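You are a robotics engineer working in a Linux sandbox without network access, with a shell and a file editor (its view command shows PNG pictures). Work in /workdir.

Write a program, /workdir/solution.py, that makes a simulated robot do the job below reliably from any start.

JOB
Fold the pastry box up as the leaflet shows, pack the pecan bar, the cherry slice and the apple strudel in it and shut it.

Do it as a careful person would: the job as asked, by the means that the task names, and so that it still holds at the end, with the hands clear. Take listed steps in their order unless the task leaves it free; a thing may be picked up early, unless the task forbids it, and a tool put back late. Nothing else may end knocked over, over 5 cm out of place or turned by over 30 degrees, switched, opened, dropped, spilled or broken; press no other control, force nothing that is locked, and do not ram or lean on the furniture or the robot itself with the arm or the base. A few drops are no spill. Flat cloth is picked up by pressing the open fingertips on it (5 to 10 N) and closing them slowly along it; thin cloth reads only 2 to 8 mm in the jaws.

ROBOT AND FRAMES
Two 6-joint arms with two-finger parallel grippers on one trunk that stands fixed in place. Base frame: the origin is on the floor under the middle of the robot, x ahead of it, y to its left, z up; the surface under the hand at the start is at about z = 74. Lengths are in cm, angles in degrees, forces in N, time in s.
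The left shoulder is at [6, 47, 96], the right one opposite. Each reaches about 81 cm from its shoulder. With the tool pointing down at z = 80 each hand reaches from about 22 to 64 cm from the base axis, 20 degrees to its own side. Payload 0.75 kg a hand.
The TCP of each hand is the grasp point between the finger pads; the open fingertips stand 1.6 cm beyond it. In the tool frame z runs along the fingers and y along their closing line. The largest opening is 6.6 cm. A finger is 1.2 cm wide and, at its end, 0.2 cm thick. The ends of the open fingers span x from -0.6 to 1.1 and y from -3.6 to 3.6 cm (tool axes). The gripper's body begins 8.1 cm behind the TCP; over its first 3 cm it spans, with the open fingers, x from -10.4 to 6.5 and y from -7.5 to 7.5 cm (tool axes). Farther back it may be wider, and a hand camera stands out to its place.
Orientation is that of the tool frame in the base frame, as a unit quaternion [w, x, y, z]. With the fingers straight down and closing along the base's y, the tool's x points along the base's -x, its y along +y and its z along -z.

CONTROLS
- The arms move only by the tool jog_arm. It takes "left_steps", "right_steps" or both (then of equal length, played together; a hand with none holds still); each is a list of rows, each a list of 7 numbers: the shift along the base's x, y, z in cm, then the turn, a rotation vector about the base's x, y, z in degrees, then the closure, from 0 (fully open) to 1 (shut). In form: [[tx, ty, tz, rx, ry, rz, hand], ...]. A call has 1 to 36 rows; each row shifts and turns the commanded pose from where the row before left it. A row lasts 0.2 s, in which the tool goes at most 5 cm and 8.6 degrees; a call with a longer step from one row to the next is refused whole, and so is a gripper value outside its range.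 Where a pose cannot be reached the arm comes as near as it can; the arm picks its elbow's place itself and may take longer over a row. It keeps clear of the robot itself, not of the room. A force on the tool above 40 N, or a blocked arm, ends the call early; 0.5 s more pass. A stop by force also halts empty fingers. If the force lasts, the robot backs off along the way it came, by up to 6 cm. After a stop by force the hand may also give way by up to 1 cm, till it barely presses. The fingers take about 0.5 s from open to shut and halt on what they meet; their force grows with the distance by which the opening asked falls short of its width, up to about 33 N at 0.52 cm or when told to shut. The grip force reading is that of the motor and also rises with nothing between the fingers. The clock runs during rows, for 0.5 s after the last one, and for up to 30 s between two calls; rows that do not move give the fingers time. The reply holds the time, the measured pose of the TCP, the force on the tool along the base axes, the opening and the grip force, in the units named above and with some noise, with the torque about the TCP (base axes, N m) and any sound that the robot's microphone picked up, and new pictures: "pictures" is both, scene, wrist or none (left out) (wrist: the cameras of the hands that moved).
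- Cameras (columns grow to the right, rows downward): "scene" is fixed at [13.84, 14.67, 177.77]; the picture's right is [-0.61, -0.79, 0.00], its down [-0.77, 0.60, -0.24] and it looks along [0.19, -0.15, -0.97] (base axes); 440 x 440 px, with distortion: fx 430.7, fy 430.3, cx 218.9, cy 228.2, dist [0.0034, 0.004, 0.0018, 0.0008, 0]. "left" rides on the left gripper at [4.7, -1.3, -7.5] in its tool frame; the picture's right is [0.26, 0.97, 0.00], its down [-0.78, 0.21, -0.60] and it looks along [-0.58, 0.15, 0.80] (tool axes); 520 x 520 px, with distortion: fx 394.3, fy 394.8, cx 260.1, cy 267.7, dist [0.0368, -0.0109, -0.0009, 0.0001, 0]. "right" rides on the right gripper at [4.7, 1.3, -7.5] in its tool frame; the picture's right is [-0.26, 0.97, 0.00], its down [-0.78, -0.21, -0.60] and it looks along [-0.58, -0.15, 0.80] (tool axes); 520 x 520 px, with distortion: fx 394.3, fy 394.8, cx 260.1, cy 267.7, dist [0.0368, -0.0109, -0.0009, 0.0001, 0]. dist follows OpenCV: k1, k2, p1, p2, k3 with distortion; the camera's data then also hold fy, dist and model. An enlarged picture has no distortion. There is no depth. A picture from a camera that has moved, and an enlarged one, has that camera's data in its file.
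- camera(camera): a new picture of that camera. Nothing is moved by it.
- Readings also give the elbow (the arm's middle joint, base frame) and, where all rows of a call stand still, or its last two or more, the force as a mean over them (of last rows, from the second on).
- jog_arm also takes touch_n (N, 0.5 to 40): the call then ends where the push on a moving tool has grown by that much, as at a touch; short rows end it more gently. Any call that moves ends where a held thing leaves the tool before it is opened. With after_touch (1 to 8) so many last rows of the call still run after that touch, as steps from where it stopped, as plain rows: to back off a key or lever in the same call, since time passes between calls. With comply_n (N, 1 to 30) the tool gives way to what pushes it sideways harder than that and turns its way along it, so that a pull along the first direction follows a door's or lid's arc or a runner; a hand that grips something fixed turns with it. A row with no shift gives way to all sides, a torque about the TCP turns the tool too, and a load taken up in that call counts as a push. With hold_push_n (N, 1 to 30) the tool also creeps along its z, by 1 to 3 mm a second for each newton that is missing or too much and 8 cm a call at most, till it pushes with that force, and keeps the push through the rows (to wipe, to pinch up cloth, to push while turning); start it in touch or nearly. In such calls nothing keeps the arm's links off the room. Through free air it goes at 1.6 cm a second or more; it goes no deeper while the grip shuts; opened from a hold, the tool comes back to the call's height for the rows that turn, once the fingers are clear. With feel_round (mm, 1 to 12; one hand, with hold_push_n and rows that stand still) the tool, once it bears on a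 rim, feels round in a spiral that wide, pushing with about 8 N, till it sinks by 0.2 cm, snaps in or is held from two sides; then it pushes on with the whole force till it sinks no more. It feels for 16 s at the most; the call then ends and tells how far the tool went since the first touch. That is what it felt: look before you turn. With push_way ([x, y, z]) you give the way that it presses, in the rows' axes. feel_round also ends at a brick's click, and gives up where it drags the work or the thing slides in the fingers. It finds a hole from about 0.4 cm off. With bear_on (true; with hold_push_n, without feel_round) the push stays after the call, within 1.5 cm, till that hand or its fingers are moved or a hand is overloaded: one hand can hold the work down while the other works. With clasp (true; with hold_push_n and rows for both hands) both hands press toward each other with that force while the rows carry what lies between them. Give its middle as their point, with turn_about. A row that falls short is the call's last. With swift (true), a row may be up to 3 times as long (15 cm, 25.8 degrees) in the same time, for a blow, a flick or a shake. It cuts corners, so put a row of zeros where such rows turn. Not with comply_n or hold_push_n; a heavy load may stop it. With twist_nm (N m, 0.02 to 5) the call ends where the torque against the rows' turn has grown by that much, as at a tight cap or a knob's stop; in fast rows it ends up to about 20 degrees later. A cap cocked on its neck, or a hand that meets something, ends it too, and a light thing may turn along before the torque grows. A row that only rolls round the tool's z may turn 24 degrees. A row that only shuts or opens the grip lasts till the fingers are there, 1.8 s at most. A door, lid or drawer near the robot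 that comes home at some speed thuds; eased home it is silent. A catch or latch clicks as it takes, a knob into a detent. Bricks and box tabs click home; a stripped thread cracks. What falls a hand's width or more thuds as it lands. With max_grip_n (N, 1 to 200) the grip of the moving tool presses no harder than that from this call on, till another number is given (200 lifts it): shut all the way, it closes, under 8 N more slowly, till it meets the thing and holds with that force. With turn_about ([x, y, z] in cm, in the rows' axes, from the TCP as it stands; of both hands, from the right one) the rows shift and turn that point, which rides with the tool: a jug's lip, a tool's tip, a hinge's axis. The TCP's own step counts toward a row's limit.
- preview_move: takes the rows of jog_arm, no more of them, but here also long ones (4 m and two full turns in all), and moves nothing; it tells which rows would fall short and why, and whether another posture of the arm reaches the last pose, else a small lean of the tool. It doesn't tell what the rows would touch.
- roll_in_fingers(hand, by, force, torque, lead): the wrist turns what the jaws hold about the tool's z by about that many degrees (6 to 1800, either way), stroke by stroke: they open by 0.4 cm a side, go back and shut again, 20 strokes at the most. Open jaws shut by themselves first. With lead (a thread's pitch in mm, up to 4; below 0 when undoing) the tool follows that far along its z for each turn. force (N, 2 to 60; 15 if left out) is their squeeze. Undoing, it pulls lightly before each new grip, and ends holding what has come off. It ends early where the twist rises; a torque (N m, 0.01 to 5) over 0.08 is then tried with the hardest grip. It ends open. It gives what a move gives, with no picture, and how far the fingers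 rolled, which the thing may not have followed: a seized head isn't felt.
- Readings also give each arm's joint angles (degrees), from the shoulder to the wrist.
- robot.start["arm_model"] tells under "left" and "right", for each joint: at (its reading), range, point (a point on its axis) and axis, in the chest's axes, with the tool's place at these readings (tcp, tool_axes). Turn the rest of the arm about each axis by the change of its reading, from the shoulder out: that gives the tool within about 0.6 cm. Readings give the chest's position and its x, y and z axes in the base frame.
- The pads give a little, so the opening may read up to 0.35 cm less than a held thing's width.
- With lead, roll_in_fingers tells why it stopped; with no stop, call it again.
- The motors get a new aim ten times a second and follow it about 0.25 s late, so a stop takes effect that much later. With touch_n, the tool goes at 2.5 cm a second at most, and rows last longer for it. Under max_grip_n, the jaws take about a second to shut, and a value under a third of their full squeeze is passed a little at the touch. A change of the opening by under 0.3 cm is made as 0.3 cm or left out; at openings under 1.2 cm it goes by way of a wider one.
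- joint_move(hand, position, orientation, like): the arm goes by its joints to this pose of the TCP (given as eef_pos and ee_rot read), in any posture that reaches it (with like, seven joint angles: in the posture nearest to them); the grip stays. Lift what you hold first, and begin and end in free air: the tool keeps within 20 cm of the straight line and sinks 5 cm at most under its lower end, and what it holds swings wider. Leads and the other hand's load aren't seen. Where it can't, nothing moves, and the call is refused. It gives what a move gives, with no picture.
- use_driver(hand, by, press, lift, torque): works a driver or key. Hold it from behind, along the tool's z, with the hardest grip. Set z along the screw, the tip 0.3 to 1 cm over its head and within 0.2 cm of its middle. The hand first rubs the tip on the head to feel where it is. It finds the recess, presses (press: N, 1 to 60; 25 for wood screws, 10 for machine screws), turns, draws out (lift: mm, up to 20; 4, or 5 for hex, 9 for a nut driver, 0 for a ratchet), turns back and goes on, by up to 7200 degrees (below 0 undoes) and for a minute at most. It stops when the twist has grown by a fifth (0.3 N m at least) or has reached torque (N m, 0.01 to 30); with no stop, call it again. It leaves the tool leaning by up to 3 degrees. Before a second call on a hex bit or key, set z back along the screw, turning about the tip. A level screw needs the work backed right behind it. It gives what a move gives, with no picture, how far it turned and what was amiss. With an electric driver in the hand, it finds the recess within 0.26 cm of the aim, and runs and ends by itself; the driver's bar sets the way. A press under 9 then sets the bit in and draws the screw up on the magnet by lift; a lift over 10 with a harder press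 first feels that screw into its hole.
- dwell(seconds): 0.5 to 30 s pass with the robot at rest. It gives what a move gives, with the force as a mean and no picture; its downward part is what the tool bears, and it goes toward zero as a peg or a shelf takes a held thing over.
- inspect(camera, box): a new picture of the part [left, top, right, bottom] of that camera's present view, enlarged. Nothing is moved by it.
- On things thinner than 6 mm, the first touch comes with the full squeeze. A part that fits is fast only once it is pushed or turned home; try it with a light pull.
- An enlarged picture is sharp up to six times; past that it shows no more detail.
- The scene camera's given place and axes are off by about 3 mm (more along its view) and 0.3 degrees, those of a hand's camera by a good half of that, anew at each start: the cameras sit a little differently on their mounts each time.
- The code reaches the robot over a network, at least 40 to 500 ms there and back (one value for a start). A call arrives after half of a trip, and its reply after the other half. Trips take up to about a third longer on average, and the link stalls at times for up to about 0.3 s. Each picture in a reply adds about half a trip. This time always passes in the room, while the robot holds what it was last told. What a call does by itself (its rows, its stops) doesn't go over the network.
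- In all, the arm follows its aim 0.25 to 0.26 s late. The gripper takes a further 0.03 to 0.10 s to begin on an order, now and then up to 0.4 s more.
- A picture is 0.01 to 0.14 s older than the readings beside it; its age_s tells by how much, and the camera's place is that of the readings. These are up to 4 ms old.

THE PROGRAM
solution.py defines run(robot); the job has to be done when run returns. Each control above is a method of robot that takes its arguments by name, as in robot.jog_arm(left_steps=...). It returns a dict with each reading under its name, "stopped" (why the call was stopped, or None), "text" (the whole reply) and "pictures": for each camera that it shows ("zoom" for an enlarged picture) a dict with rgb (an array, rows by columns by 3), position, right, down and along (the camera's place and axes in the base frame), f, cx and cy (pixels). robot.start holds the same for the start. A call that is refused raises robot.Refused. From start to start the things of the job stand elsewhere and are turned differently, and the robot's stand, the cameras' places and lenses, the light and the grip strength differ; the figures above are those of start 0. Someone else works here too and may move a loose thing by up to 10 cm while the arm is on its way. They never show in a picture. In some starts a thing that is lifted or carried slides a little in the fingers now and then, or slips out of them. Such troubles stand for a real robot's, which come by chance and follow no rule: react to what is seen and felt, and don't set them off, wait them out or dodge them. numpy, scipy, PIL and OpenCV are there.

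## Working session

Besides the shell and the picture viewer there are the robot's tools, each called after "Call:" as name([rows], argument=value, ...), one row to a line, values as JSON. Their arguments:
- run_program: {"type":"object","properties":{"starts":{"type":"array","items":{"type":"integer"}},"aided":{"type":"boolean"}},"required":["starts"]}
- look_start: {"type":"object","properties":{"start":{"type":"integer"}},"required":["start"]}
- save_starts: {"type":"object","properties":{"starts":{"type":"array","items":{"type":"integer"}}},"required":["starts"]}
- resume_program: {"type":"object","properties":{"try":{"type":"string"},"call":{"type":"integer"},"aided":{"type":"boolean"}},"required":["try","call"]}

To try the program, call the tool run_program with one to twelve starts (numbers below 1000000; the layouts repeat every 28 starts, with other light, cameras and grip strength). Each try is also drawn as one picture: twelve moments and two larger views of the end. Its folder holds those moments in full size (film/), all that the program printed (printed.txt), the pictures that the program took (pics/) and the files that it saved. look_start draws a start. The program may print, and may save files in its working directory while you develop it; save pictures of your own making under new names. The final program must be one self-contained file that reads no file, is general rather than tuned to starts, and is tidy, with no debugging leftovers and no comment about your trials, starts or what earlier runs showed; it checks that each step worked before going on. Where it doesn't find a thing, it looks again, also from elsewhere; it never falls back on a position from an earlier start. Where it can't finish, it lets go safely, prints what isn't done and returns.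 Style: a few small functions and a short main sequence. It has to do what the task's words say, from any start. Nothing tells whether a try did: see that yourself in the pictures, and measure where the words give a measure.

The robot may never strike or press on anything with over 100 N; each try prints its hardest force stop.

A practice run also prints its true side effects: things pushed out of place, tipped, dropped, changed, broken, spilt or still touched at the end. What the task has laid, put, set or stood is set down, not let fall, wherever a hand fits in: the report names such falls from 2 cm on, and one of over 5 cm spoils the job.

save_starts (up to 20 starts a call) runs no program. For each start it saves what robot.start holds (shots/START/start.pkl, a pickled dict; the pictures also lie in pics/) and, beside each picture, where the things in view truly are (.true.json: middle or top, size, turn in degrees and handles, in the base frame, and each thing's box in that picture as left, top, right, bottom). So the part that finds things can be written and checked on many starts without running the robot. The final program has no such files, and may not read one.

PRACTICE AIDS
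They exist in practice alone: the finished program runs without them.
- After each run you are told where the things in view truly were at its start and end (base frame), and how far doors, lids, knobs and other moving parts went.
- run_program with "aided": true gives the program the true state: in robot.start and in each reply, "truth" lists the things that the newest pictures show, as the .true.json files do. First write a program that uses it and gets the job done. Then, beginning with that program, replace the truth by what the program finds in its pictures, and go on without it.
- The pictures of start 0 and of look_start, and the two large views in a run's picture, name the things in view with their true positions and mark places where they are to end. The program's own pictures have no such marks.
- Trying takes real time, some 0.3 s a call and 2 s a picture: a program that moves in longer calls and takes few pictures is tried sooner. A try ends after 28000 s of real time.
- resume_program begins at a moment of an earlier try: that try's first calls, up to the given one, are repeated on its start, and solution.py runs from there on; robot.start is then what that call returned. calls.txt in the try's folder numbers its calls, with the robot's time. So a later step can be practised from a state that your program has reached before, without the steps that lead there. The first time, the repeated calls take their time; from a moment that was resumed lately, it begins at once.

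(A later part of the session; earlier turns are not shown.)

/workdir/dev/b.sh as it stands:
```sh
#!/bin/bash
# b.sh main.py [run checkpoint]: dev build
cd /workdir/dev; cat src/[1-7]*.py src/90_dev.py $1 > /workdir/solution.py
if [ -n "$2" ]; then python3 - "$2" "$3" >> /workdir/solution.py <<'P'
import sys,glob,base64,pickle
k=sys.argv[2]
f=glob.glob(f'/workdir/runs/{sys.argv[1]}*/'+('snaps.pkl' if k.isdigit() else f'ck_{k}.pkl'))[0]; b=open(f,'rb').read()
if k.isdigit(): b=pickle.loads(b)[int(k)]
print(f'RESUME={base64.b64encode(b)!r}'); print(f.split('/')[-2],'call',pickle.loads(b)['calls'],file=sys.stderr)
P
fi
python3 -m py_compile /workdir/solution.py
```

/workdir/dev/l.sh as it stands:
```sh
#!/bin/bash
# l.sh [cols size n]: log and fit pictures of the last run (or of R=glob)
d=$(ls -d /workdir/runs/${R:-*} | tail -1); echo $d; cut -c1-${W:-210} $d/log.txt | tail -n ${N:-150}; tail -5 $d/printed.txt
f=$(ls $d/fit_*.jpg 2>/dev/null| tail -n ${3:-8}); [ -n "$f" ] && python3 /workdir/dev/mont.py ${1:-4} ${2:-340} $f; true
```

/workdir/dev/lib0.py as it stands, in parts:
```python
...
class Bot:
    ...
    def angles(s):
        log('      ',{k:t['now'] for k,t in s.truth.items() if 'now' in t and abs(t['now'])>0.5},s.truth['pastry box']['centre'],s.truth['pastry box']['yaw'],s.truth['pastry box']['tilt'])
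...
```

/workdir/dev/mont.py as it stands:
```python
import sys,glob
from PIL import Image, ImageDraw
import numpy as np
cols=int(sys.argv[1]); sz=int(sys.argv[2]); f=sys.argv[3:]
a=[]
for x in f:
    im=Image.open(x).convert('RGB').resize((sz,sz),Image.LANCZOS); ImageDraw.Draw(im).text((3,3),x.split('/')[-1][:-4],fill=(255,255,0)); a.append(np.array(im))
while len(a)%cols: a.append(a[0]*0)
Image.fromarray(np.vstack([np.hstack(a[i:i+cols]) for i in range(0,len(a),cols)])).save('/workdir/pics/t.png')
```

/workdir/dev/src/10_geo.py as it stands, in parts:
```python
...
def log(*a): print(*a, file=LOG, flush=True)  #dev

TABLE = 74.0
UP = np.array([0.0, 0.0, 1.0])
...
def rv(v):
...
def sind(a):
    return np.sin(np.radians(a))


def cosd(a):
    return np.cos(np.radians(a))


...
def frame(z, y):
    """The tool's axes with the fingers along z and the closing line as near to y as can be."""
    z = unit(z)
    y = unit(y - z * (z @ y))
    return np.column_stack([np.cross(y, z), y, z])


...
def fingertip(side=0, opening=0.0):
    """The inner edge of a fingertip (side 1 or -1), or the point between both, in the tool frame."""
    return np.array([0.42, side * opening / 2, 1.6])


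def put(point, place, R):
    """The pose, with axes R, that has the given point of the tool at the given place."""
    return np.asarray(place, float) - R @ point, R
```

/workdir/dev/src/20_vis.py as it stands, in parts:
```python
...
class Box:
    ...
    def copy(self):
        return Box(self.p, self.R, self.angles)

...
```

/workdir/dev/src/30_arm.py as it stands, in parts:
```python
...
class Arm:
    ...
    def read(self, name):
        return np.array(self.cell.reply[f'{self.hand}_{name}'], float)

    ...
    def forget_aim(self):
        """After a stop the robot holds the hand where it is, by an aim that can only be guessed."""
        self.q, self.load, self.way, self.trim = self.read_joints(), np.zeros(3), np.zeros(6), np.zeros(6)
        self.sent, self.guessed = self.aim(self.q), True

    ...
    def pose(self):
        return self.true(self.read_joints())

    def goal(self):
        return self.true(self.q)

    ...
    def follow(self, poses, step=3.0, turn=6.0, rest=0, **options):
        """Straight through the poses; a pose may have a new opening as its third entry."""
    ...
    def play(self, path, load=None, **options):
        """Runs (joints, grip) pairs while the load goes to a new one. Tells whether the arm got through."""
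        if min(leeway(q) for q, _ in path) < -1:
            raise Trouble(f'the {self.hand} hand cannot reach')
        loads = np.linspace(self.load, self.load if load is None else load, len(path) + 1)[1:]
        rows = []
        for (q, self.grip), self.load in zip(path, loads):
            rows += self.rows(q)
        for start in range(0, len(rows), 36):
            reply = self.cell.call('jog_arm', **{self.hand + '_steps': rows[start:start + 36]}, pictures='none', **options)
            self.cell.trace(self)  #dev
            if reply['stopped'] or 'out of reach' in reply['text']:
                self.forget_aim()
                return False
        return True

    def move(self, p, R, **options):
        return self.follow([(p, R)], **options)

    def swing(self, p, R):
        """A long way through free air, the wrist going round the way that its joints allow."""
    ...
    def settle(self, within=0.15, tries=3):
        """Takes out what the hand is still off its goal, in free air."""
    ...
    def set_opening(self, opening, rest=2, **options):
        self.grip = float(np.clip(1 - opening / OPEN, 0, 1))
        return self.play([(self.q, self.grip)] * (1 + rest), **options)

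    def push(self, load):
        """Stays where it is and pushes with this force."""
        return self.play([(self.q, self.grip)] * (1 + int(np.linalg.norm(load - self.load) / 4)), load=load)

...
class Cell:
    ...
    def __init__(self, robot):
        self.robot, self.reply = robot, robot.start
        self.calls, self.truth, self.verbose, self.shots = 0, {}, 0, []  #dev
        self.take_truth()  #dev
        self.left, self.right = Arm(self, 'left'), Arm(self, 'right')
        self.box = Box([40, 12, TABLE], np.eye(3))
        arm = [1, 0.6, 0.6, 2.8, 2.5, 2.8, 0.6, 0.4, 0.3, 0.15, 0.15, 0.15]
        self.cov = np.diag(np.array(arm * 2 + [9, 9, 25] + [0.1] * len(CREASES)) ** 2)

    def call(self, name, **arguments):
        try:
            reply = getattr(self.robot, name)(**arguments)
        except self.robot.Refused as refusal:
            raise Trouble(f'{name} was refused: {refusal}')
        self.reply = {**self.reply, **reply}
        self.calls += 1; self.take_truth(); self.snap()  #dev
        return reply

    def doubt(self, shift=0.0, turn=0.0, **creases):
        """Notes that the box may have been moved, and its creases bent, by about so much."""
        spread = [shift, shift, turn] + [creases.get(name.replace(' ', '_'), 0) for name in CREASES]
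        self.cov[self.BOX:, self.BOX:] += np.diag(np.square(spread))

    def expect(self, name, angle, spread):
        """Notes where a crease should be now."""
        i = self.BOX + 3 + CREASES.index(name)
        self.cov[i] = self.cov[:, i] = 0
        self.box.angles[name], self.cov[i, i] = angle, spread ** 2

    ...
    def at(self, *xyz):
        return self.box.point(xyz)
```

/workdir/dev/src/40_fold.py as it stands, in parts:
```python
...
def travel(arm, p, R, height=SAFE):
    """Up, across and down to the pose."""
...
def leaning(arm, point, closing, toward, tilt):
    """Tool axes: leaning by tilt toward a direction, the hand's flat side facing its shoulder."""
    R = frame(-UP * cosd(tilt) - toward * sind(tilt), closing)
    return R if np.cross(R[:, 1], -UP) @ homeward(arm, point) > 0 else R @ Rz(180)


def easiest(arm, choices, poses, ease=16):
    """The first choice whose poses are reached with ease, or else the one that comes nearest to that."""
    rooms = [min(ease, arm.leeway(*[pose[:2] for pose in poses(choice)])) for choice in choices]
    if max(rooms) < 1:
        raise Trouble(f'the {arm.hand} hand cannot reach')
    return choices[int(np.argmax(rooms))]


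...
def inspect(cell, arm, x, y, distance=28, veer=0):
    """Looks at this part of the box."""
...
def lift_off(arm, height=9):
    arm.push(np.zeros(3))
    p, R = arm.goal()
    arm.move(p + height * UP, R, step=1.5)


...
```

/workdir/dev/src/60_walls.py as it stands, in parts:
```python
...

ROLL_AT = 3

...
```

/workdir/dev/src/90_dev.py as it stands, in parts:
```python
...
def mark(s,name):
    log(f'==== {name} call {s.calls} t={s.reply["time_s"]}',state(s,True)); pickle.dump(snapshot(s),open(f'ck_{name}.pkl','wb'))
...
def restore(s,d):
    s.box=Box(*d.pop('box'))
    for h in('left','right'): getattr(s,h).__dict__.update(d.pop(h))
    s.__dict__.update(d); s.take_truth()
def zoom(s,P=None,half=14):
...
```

Call:
resume_program(try="058_start15", call=354, aided=true)

```text
start 15: the program ran to its end; ended at 716 s after 26 calls; force stops 0; side effects: none; picture: runs/060_start15/film.png
truly, at the start (base frame, cm): pastry box middle [40.1, 19.1, 74.1], turned 15.0 degrees; pecan bar middle [47.5, -34.0, 75.6], turned 115.0 degrees; pastry box inside top [40.1, 19.3, 74.3], turned 15.0 degrees; cherry slice middle [44.4, -27.3, 75.5], turned 115.0 degrees; apple strudel middle [41.2, -20.6, 75.8], turned 113.0 degrees; pastry box front wall middle [42.9, 8.3, 74.1], turned to -0.0 degrees (shut 90.0, open 0.0); pastry box left side middle [29.8, 16.4, 74.1], turned to 0.0 degrees (shut 90.0, open 0.0); pastry box wall top middle [43.6, 5.8, 74.1], turned to -0.0 degrees (shut 90.0, open 0.0); pastry box left front ear middle [32.7, 5.4, 74.1], turned to -0.0 degrees (shut 90.0, open 0.0); pastry box inner wall middle [44.2, 3.3, 74.1], turned to -0.0 degrees (shut 90.0, open 0.0); pastry box right side middle [50.4, 21.8,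 74.1], turned to 0.0 degrees (shut 90.0, open 0.0); pastry box back wall middle [37.3, 29.9, 74.1], turned to -0.0 degrees (shut 90.0, open 0.0); pastry box right front ear middle [53.3, 10.7, 74.1], turned to -0.0 degrees (shut 90.0, open 0.0); pastry box left back ear middle [27.0, 27.2, 74.1], turned to 0.0 degrees (shut 90.0, open 0.0); pastry box right back ear middle [47.6, 32.5, 74.1], turned to 0.0 degrees (shut 90.0, open 0.0); pastry box lid middle [34.6, 40.2, 74.1], turned to 0.0 degrees (shut 90.0, open 0.0)
truly, at the end (base frame, cm): pastry box middle [33.1, 12.0, 74.2], turned 3.0 degrees; pecan bar middle [47.5, -34.0, 75.6], turned 115.0 degrees; pastry box inside top [33.1, 12.1, 74.3], turned 3.0 degrees; cherry slice middle [44.4, -27.3, 75.5], turned 115.0 degrees; apple strudel middle [41.2, -20.6, 75.8], turned 113.0 degrees; pastry box front wall middle [33.6, 3.0, 76.4], turned to 89.4 degrees (shut 90.0, open 0.0); pastry box inner wall middle [33.6, 3.7, 76.5], turned to 91.4 degrees (shut 90.0, open 0.0); pastry box wall top middle [33.6, 3.4, 78.7], turned to 87.7 degrees (shut 90.0, open 0.0); pastry box right side middle [41.5, 12.5, 76.4], turned to 89.0 degrees (shut 90.0, open 0.0); pastry box left side middle [24.7, 11.5, 76.4], turned to 89.3 degrees (shut 90.0, open 0.0); pastry box right back ear middle [38.5, 20.7, 76.4], turned to 93.4 degrees (shut 90.0, open 0.0); pastry box left back ear middle [26.7, 20.0, 76.4], turned to 93.5 degrees (shut 90.0, open 0.0); pastry box back wall middle [32.4, 23.1, 74.2], turned to -0.1 degrees (shut 90.0, open 0.0); baking tray middle [44.4, -27.3, 74.5], turned 115.0 degrees; pastry box left lid wing middle [22.1, 33.5, 74.2], turned to 0.0 degrees (shut 90.0, open 0.0); pastry box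 lid middle [31.8, 33.7, 74.2], turned to 0.1 degrees (shut 90.0, open 0.0)
truly, parts that move: pastry box front wall turns from 90 (shut) to 0 (open) degrees: -0 at the start, -0 to 90.5 on the way, 89.4 at the end; pastry box left side turns from 90 (shut) to 0 (open) degrees: 0 at the start, 0 to 89.3 on the way, 89.3 at the end; pastry box wall top turns from 90 (shut) to 0 (open) degrees: -0 at the start, -0 to 91.3 on the way, 87.7 at the end; pastry box left front ear turns from 90 (shut) to 0 (open) degrees: -0 at the start, -0 to -0 on the way, -0 at the end; pastry box inner wall turns from 90 (shut) to 0 (open) degrees: -0 at the start, -0 to 119 on the way, 91.4 at the end; pastry box right side turns from 90 (shut) to 0 (open) degrees: 0 at the start, 0 to 89.3 on the way, 89 at the end; pastry box back wall turns from 90 (shut) to 0 (open) degrees: -0 at the start, -1.4 to -0 on the way, -0.1 at the end; pastry box right front ear turns from 90 (shut) to 0 (open) degrees: -0 at the start, -0 to -0 on the way, -0 at the end
```

```bash
cd /workdir/dev; W=300 ./l.sh 3 420 3
```

```text
/workdir/runs/060_start15
356l -8.8,-2.1,12.3 e3.5,2.8,-0.8 F3,-6,-4 w0.19/0  front=90.5 top=60.8 inner=118.6 left=87.9 LFE=90.0 LBE=93.8 right=87.9 RFE=90.0 RBE=93.7 @37.7,11.6,1 z74.4 tilt2 
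357l -11.9,-5.3,13.6 e0.0,-0.0,0.1 F2,-7,-3 w0.19/0   z74.4 tilt2 
358l -11.9,-5.3,13.6 e0.0,-0.0,0.1 F1,-6,-4 w0.19/0   z74.4 tilt2 
359l -6.2,-8.3,6.9 e0.0,-0.0,0.2 F-3,6,4 w0.19/0   z74.4 tilt2 
360l -6.2,-8.3,6.6 e0.0,-0.0,-0.1 F-1,6,4 w0.19/0   z74.4 tilt2 
361l -6.1,-8.5,5.3 e0.1,-0.2,0.1 F-2,2,3 w0.19/0   z74.4 tilt2 
362r 3.1,-8.3,1.9 e0.1,0.2,0.4 F-4,-7,13 w0.90/10   
==== press call 362 t=692.5 front=90.5 top=60.9 inner=118.6 left=87.9 LFE=90.0 LBE=93.8 right=87.9 RFE=90.0 RBE=93.6 @37.7,11.6,1
363l -6.1,-8.5,5.3 e0.1,-0.2,0.0 F-0,-0,10 w0.13/0   
364l -6.1,-8.5,5.2 e0.1,-0.2,0.0 F-1,-0,10 w0.10/0   
365l -6.0,-8.4,5.1 e0.1,-0.1,-0.1 F0,-1,13 w0.06/0  top=62.3 inner=117.2 
366l -6.0,-8.4,5.1 e0.1,-0.1,-0.1 F-0,-1,13 w0.06/0  top=64.2 inner=115.5 
367l -6.0,-8.3,5.0 e0.2,0.0,-0.2 F-0,2,19 w0.03/0  front=89.8 top=74.4 inner=105.9 left=88.5 right=88.5 
368l -6.0,-8.2,5.0 e0.2,0.0,-0.3 F0,2,18 w0.00/0  top=80.3 inner=100.1  heard: click, click
369l -6.0,-8.2,4.9 e0.2,0.1,-0.3 F1,-0,21 w0.00/0   
370l -6.0,-8.2,4.9 e0.2,0.1,-0.3 F0,-0,22 w0.00/0  inner=99.8 
371l -5.9,-8.1,4.9 e0.2,0.1,-0.3 F1,1,26 w0.00/0  top=81.7 inner=98.8 
372l -6.0,-8.1,4.9 e0.2,0.2,-0.3 F0,2,25 w0.00/0  top=82.7 inner=97.8 
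373l -5.9,-8.0,4.8 e0.3,0.3,-0.4 F-0,1,29 w0.00/0  top=91.3 inner=89.3 left=89.3 right=89.3 z74.2 tilt1 
374l -5.9,-8.0,4.8 e0.3,0.3,-0.4 F1,-0,29 w0.00/0   z74.2 tilt1 
376r 3.1,-8.3,1.6 e0.1,0.2,0.1 F4,8,5 w0.93/10   z74.2 tilt1 
377r 3.1,-8.4,1.5 e0.1,0.1,0.0 F1,0,1 w3.01/0   
378l -5.9,-8.3,5.0 e0.3,-0.0,-0.2 F-0,1,1 w0.19/0  top=90.7 inner=88.8 
379l -11.2,-5.4,12.5 e0.1,0.2,-0.3 F3,-5,-4 w0.19/0  top=87.7 inner=91.4 LBE=93.5 right=89.0 @31.7,13.2,2 z74.4 tilt1 
==== end call 380 t 715.6 front=89.4 top=87.7 inner=91.4 left=89.3 LFE=90.0 LBE=93.5 right=89.0 RFE=90.0 RBE=93.4 @33.1,12.0,3
```

```bash
cd /workdir/dev; python3 - <<'P'
s=open('src/30_arm.py').read()
s=s.replace('''            if reply['stopped'] or 'out of reach' in reply['text']:
                self.forget_aim()
                return False
''','''            if reply['stopped'] or 'out of reach' in reply['text']:
                self.forget_aim()
                if reply['stopped']:
                    self.other().recover()
                return False
''')
s=s.replace('''    def move(self, p, R, **options):''','''    def other(self):
        return self.cell.left if self.hand == 'right' else self.cell.right

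    def recover(self):
        """A stop takes the aim from both arms: takes up this one's push again."""
        load = self.load
        self.forget_aim()
        if load.any():
            self.push(load)

    def move(self, p, R, **options):''')
s=s.replace('''    def goal(self):''','''    def tip(self):
        """Where the point between the fingertips is, in the box's frame."""
        p, R = self.pose()
        return (p + R @ fingertip() - self.cell.box.p) @ self.cell.box.R

    def goal(self):''')
s=s.replace('''        self.reply = {**self.reply, **reply}
''','''        self.reply = {**self.reply, **reply}
        self.clicks += 'click' in reply['text']
''')
s=s.replace("self.robot, self.reply = robot, robot.start\n","self.robot, self.reply, self.clicks = robot, robot.start, 0\n")
open('src/30_arm.py','w').write(s)
s=open('src/60_walls.py').read()
old=s[s.index("ROLL_AT = 3"):]
new='''def roll_poses(arm, box):
    """The leading finger lifts the front by its inner wall and rolls that over; the other backs the wall."""
    box, (X, Y, _) = box.copy(), box.R.T
    edge = box.point([3, -18.4, 0], 'inner')
    low = np.array([*edge[:2], TABLE + 0.7])
    stations = [(low + ahead * Y + up * UP, 36, 0.3) for ahead, up in ((-1.3, 6), (-1.3, 0), (-0.3, 0), (1.1, 1.3))]
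    for front, top, inner, tilt, behind in (
            (20, 11, 50, 32, -19), (45, 10, 48, 30, -17), (66, 9, 46, 30, -14), (77, 12, 60, 30, -11),
            (80, 12, 84, 30, -10.1), (84, 22, 112, 25, -9.5), (88, 38, 124, 13, -9.2), (90, 58, 116, 4, -9.2)):
        box.angles.update(front=front, top=top, inner=inner)
        tip = box.point([3, -17.6, 0], 'inner')
        stations.append((tip, tilt, np.clip(((tip - box.p) @ Y - behind) / cosd(tilt), 0.3, 6)))

    def poses(upright):
        lead = fingertip(np.sign(upright[:, 1] @ Y), 1) * [0, 1, 0]
        return [(*put(fingertip() + opening * lead, tip, rv(tilt * X) @ upright), opening)
                for tip, tilt, opening in stations]
    return poses(easiest(arm, [leaning(arm, edge, Y, -X, aside) for aside in range(0, 18, 2)], poses, 6))


def roll_front(cell):
    """Ends with the double wall pinched in the right hand. Tells whether the inner wall came down."""
    arm, Y = cell.right, cell.box.R[:, 1]
    above, low, *rising, flat, sloping, steep, upright = roll_poses(arm, cell.box)
    travel(arm, *above[:2], height=TABLE + 11)
    arm.set_opening(0.3, 1, max_grip_n=200)
    arm.follow([low], step=1)
    arm.settle(0.2)
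    arm.follow(rising[:1], step=0.5)
    arm.follow(rising[1:2], step=0.5, load=3 * Y)
    arm.follow(rising[2:], step=0.5, turn=2)
    cell.mark('front up')  #dev
    arm.follow([flat], step=0.3, load=-10 * UP)
    for force in np.minimum(30, np.arange(16, 56, 2)):
        if arm.tip()[2] < 3.3:
            break
        arm.follow([flat], rest=6, load=-force * UP)
    arm.follow([sloping], step=0.3, turn=2, load=-8 * UP)
    arm.follow([steep, upright], step=0.3, turn=2, load=-8 * UP)
    arm.set_opening(0, 4)
    return arm.read('opening') < 1.3


def press_tabs(cell):
    """Presses the inner crease of the wall's top till the tabs click into their slots."""
    arm, (X, Y, _) = cell.left, cell.box.R.T
    toward, clicks = cosd(60) * Y - sind(60) * X, cell.clicks
    R = frame(-UP * cosd(44) - toward * sind(44), -toward)
    crease = cell.at(-6.2, cell.right.tip()[1] + 0.25, 5.2)
    lift_off(arm, 7)
    arm.swing(*put(fingertip(), crease + 2 * UP - 9 * R[:, 2], R))
    cell.right.set_opening(0, 1, max_grip_n=8)
    for inward in (0, 0.45, -0.45, 0.9, 0.2, -0.9):
        point = crease + inward * Y
        arm.move(*put(fingertip(), point + 1.2 * UP, R), step=1, rest=1)
        arm.settle()
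        arm.move(*put(fingertip(), point, R), step=0.3)
        for force in (10, 18, 24, 28, 32):
            if cell.clicks > clicks or arm.tip()[2] < 4.3:
                break
            arm.move(*put(fingertip(), point, R), rest=4, load=-force * UP)
        if cell.clicks > clicks:
            arm.move(*put(fingertip(), point, R), rest=3, load=arm.load - 4 * UP)
        lift_off(arm, 2.5)
        if cell.clicks > clicks:
            break
    arm.move(*put(fingertip(), crease + 4 * UP - 9 * R[:, 2], R))
    return cell.clicks > clicks
'''
s=s.replace(old,new)
open('src/60_walls.py','w').write(s)
P
cat > m1.py <<'P'
def main(cell):
    L,Rr=cell.left,cell.right
    cell.verbose=1
    log('roll',roll_front(cell)); cell.mark('squeezed')
    log('press',press_tabs(cell))
    Rr.push(0*UP); Rr.set_opening(3); lift_off(Rr)
    for n in ('front','top','inner','left','right'): cell.expect(n,89,1)
    for n in ('left front ear','right front ear'): cell.expect(n,90,0.5)
    cell.doubt(0.5,2)
    inspect(cell,Rr,0,-3); cell.mark('locked')
P
sed -i "s/    s.__dict__.update(d); s.take_truth()/    s.__dict__.update(d); s.take_truth()/" src/90_dev.py; ./b.sh m1.py 050 'front ears'
```

```text
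050_start15 call 323
```

Call:
resume_program(try="050_start15", call=323, aided=true)

```text
start 15: the program ran to its end; ended at 705 s after 43 calls; force stops 0; side effects: none; picture: runs/061_start15/film.png
truly, at the start (base frame, cm): pastry box middle [40.1, 19.1, 74.1], turned 15.0 degrees; pecan bar middle [47.5, -34.0, 75.6], turned 115.0 degrees; pastry box inside top [40.1, 19.3, 74.3], turned 15.0 degrees; cherry slice middle [44.4, -27.3, 75.5], turned 115.0 degrees; apple strudel middle [41.2, -20.6, 75.8], turned 113.0 degrees; pastry box front wall middle [42.9, 8.3, 74.1], turned to -0.0 degrees (shut 90.0, open 0.0); pastry box left side middle [29.8, 16.4, 74.1], turned to 0.0 degrees (shut 90.0, open 0.0); pastry box wall top middle [43.6, 5.8, 74.1], turned to -0.0 degrees (shut 90.0, open 0.0); pastry box left front ear middle [32.7, 5.4, 74.1], turned to -0.0 degrees (shut 90.0, open 0.0); pastry box inner wall middle [44.2, 3.3, 74.1], turned to -0.0 degrees (shut 90.0, open 0.0); pastry box right side middle [50.4, 21.8, 74.1], turned to 0.0 degrees (shut 90.0, open 0.0); pastry box back wall middle [37.3, 29.9, 74.1], turned to -0.0 degrees (shut 90.0, open 0.0); pastry box right front ear middle [53.3, 10.7, 74.1], turned to -0.0 degrees (shut 90.0, open 0.0); pastry box left back ear middle [27.0, 27.2, 74.1], turned to 0.0 degrees (shut 90.0, open 0.0); pastry box right back ear middle [47.6, 32.5, 74.1], turned to 0.0 degrees (shut 90.0, open 0.0); pastry box lid middle [34.6, 40.2, 74.1], turned to 0.0 degrees (shut 90.0, open 0.0)
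truly, at the end (base frame, cm): pastry box middle [37.7, 11.3, 74.2], turned 0.0 degrees; pecan bar middle [47.5, -34.0, 75.6], turned 115.0 degrees; pastry box inside top [37.7, 11.5, 74.3], turned 0.0 degrees; cherry slice middle [44.4, -27.3, 75.5], turned 115.0 degrees; apple strudel middle [41.2, -20.6, 75.8], turned 113.0 degrees; pastry box wall top middle [37.7, 2.7, 78.7], turned to 78.8 degrees (shut 90.0, open 0.0); pastry box left side middle [29.2, 11.3, 76.4], turned to 88.7 degrees (shut 90.0, open 0.0); pastry box left front ear middle [32.1, 2.7, 76.5], turned to 89.6 degrees (shut 90.0, open 0.0); pastry box inner wall middle [37.7, 3.1, 76.6], turned to 100.1 degrees (shut 90.0, open 0.0); pastry box front wall middle [37.7, 2.4, 76.4], turned to 89.5 degrees (shut 90.0, open 0.0); pastry box right front ear middle [43.3, 2.8, 76.5], turned to 89.6 degrees (shut 90.0, open 0.0); pastry box left back ear middle [31.7, 19.7, 76.5], turned to 93.8 degrees (shut 90.0, open 0.0); pastry box right side middle [46.1, 11.4, 76.4], turned to 88.7 degrees (shut 90.0, open 0.0); pastry box back wall middle [37.6, 22.5, 74.2], turned to -0.1 degrees (shut 90.0, open 0.0); pastry box right back ear middle [43.6, 19.8, 76.5], turned to 93.6 degrees (shut 90.0, open 0.0); pastry box left lid wing middle [27.9, 33.4, 74.2], turned to 0.0 degrees (shut 90.0, open 0.0)
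truly, parts that move: pastry box front wall turns from 90 (shut) to 0 (open) degrees: -0 at the start, -0 to 90.6 on the way, 89.5 at the end; pastry box left side turns from 90 (shut) to 0 (open) degrees: 0 at the start, 0 to 88.7 on the way, 88.7 at the end; pastry box wall top turns from 90 (shut) to 0 (open) degrees: -0 at the start, -0.1 to 80.4 on the way, 78.8 at the end; pastry box left front ear turns from 90 (shut) to 0 (open) degrees: -0 at the start, -0 to 102 on the way, 89.6 at the end; pastry box inner wall turns from 90 (shut) to 0 (open) degrees: -0 at the start, -0 to 129.2 on the way, 100.1 at the end; pastry box right side turns from 90 (shut) to 0 (open) degrees: 0 at the start, 0 to 88.7 on the way, 88.7 at the end; pastry box back wall turns from 90 (shut) to 0 (open) degrees: -0 at the start, -1.5 to -0 on the way, -0.1 at the end; pastry box right front ear turns from 90 (shut) to 0 (open) degrees: -0 at the start, -0 to 97.3 on the way, 89.6 at the end
```

```bash
cd /workdir/dev; ./l.sh 3 420 3
```

```text
/workdir/runs/061_start15
324r 3.1,-19.4,9.5 e0.1,-0.1,-0.2 F8,6,-4 w6.59/0  inner=25.8 left=73.3 LFE=93.9 LBE=93.9 right=75.5 RFE=94.0 RBE=93.7 @37.3,11.3,0 
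325r 3.2,-19.5,6.5 e0.2,-0.2,-0.1 F1,1,3 w6.59/0   
326r 3.2,-19.5,6.5 e0.2,-0.2,-0.1 F2,0,3 w0.35/0   
327r 3.3,-19.5,0.6 e0.3,-0.2,0.0 F-4,-4,4 w0.35/0   
328r 3.2,-19.2,0.6 e0.2,0.1,0.0 F-4,-4,3 w0.35/0   
329r 2.9,-19.3,0.4 e-0.1,0.0,-0.2 F6,5,-6 w0.35/0   
330r 2.9,-19.3,0.6 e-0.1,0.0,-0.0 F1,-0,-6 w0.35/0   
331r 3.1,-18.8,0.6 e0.1,-0.5,-0.0 F-9,-11,5 w0.32/0  inner=21.9 
332r 3.7,-17.3,2.2 e0.6,-0.4,0.3 F-1,-6,-1 w0.32/0  top=4.8 inner=44.1 
333r 3.0,-8.8,6.7 e-0.0,0.2,0.7 F-5,-10,3 w4.58/0  front=86.1 top=8.1 inner=44.4 
==== front up call 333 t=635.5 front=86.1 top=8.1 inner=44.4 left=73.3 LFE=93.9 LBE=93.8 right=75.5 RFE=94.0 RBE=93.7 @37.5,11.4,1
334r 2.9,-7.8,5.0 e-0.1,0.3,0.4 F-3,-3,11 w4.67/3  front=88.8 top=12.5 inner=68.2 left=74.3 LFE=100.2 RFE=95.9 
335r 2.9,-7.7,4.7 e-0.1,0.4,0.2 F1,2,14 w4.74/4  front=89.8 top=10.7 inner=74.0 left=75.6 LFE=102.0 right=76.5 RFE=97.3 
336r 2.9,-7.9,4.2 e-0.1,0.2,-0.3 F1,3,12 w4.74/4  front=87.7 top=10.4 inner=85.2 left=78.8 LFE=100.1 right=78.6 RFE=94.6 
337r 2.9,-8.0,4.1 e-0.1,0.2,-0.5 F-1,-0,12 w4.74/5  top=10.1 inner=88.3 left=79.9 LFE=99.7 right=79.4 RFE=94.0 
338r 2.9,-8.0,3.9 e-0.1,0.1,-0.6 F5,6,13 w4.74/5  front=87.2 top=9.7 inner=92.0 left=81.1 LFE=99.1 right=80.2 RFE=93.3 
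339r 2.8,-8.4,2.9 e-0.2,-0.3,-1.7 F5,8,7 w4.74/5  front=86.7 top=10.0 inner=112.3 left=86.3 LFE=92.3 right=84.1 RFE=89.0 
340r 2.6,-8.0,2.0 e-0.4,-0.0,-0.5 F-6,-6,5 w3.46/1  front=90.3 top=11.0 inner=129.2 LFE=89.8 right=86.2 RFE=89.8 
341r 2.6,-8.3,1.5 e-0.4,0.2,0.0 F-7,-11,8 w1.47/4  top=45.9 inner=122.9 left=87.3 right=87.3 
342r 2.6,-8.5,1.3 e-0.4,-0.0,-0.2 F-8,-12,10 w0.83/32  top=57.6 inner=121.6 left=87.6 right=87.6 
roll True
==== squeezed call 342 t=657.0 front=90.6 top=57.6 inner=121.6 left=87.6 LFE=89.9 LBE=93.8 right=87.6 RFE=89.9 RBE=93.7 @37.5,11.3,0
343l 0.4,6.0,0.6 e0.5,-0.3,0.3 F-2,0,7 w0.16/0  top=58.4 inner=120.9 
344l -0.2,6.2,7.2 e-0.0,-0.1,-0.1 F1,-0,-5 w0.19/0  top=60.0 inner=119.4 z74.3 tilt1 
345l -9.6,-2.2,11.9 e2.4,2.6,-1.5 F4,-8,-4 w0.19/0  top=60.8 inner=118.7 z74.4 tilt2 
346l -11.7,-5.0,13.5 e-0.1,0.2,-0.2 F1,-7,-4 w0.19/0   z74.4 tilt2 
347r 2.7,-8.4,1.2 e-0.3,0.1,-0.3 F5,8,11 w0.90/9   
348l -6.3,-8.2,6.3 e-0.1,0.0,-0.1 F-2,4,4 w0.19/0   
349l -6.2,-8.4,6.4 e-0.0,-0.1,-0.0 F2,-6,-5 w0.19/0   
350l -6.3,-8.2,5.3 e-0.1,0.0,0.1 F-5,6,8 w0.16/0   z74.3 tilt1 
351l -6.3,-8.2,5.2 e-0.1,0.0,0.0 F-2,5,14 w0.06/0  top=61.1 inner=118.4 z74.3 tilt1 
352l -6.2,-8.3,5.2 e-0.0,0.0,-0.0 F-1,0,20 w0.03/0  top=63.6 inner=116.1 z74.4 tilt2 
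353l -6.2,-8.2,5.2 e-0.0,0.0,-0.0 F-1,-0,24 w0.00/0  top=66.4 inner=113.5 z74.3 tilt1 
354l -6.2,-8.1,5.1 e-0.0,0.1,-0.1 F-0,-0,25 w0.00/0  front=89.9 top=72.5 inner=107.7 left=88.4 right=88.4 z74.2 tilt1 
355l -6.2,-8.1,5.0 e-0.0,0.2,-0.2 F-0,-1,28 w0.00/0  top=77.7 inner=102.7 
356l -6.2,-8.3,5.1 e-0.0,-0.0,-0.1 F-2,4,6 w0.13/0  top=80.4 inner=100.1 z74.3 tilt1  heard: click, click
357l -6.1,-8.3,7.5 e0.1,-0.0,-0.2 F3,-7,-6 w0.19/0   z74.3 tilt1 
358l -11.3,-5.2,15.7 e0.3,-0.1,0.1 F3,-8,-3 w0.19/0   z74.3 tilt1 
press True
359r 2.7,-8.5,1.0 e-0.3,-0.0,-0.5 F-4,-7,0 w0.90/9   z74.3 tilt1 
360r 2.7,-8.5,1.1 e-0.2,-0.0,-0.5 F-3,-5,1 w3.01/0  top=78.8 
361r 2.8,-8.5,1.1 e-0.2,-0.0,-0.4 F-4,-5,0 w3.01/0   
362r 2.7,-8.5,10.1 e-0.2,0.1,-0.5 F2,4,-4 w3.01/0   
363r 2.7,-8.4,11.9 e-0.3,0.1,-0.5 F2,3,-4 w3.01/0   
364r -4.1,-10.3,17.4 e0.0,-0.0,-0.5 F9,17,-0 w3.01/0   
365r -4.2,-10.4,17.4 e-0.1,-0.1,-0.5 F10,18,1 w6.59/0   
366   look22 q=0.63 201 [138, 200, 201, 200] step [-0.  -0.1  0.5  0.4  0.   0. ] err [0.3 0.5 0.6] top=89±1(79) inner=89±1(100)
==== locked call 366 t=704.5 front=89.5 top=78.8 inner=100.1 left=88.7 LFE=89.6 LBE=93.8 right=88.7 RFE=89.6 RBE=93.6 @37.7,11.3,0
==== end call 366 t 704.5 front=89.5 top=78.8 inner=100.1 left=88.7 LFE=89.6 LBE=93.8 right=88.7 RFE=89.6 RBE=93.6 @37.7,11.3,0
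```

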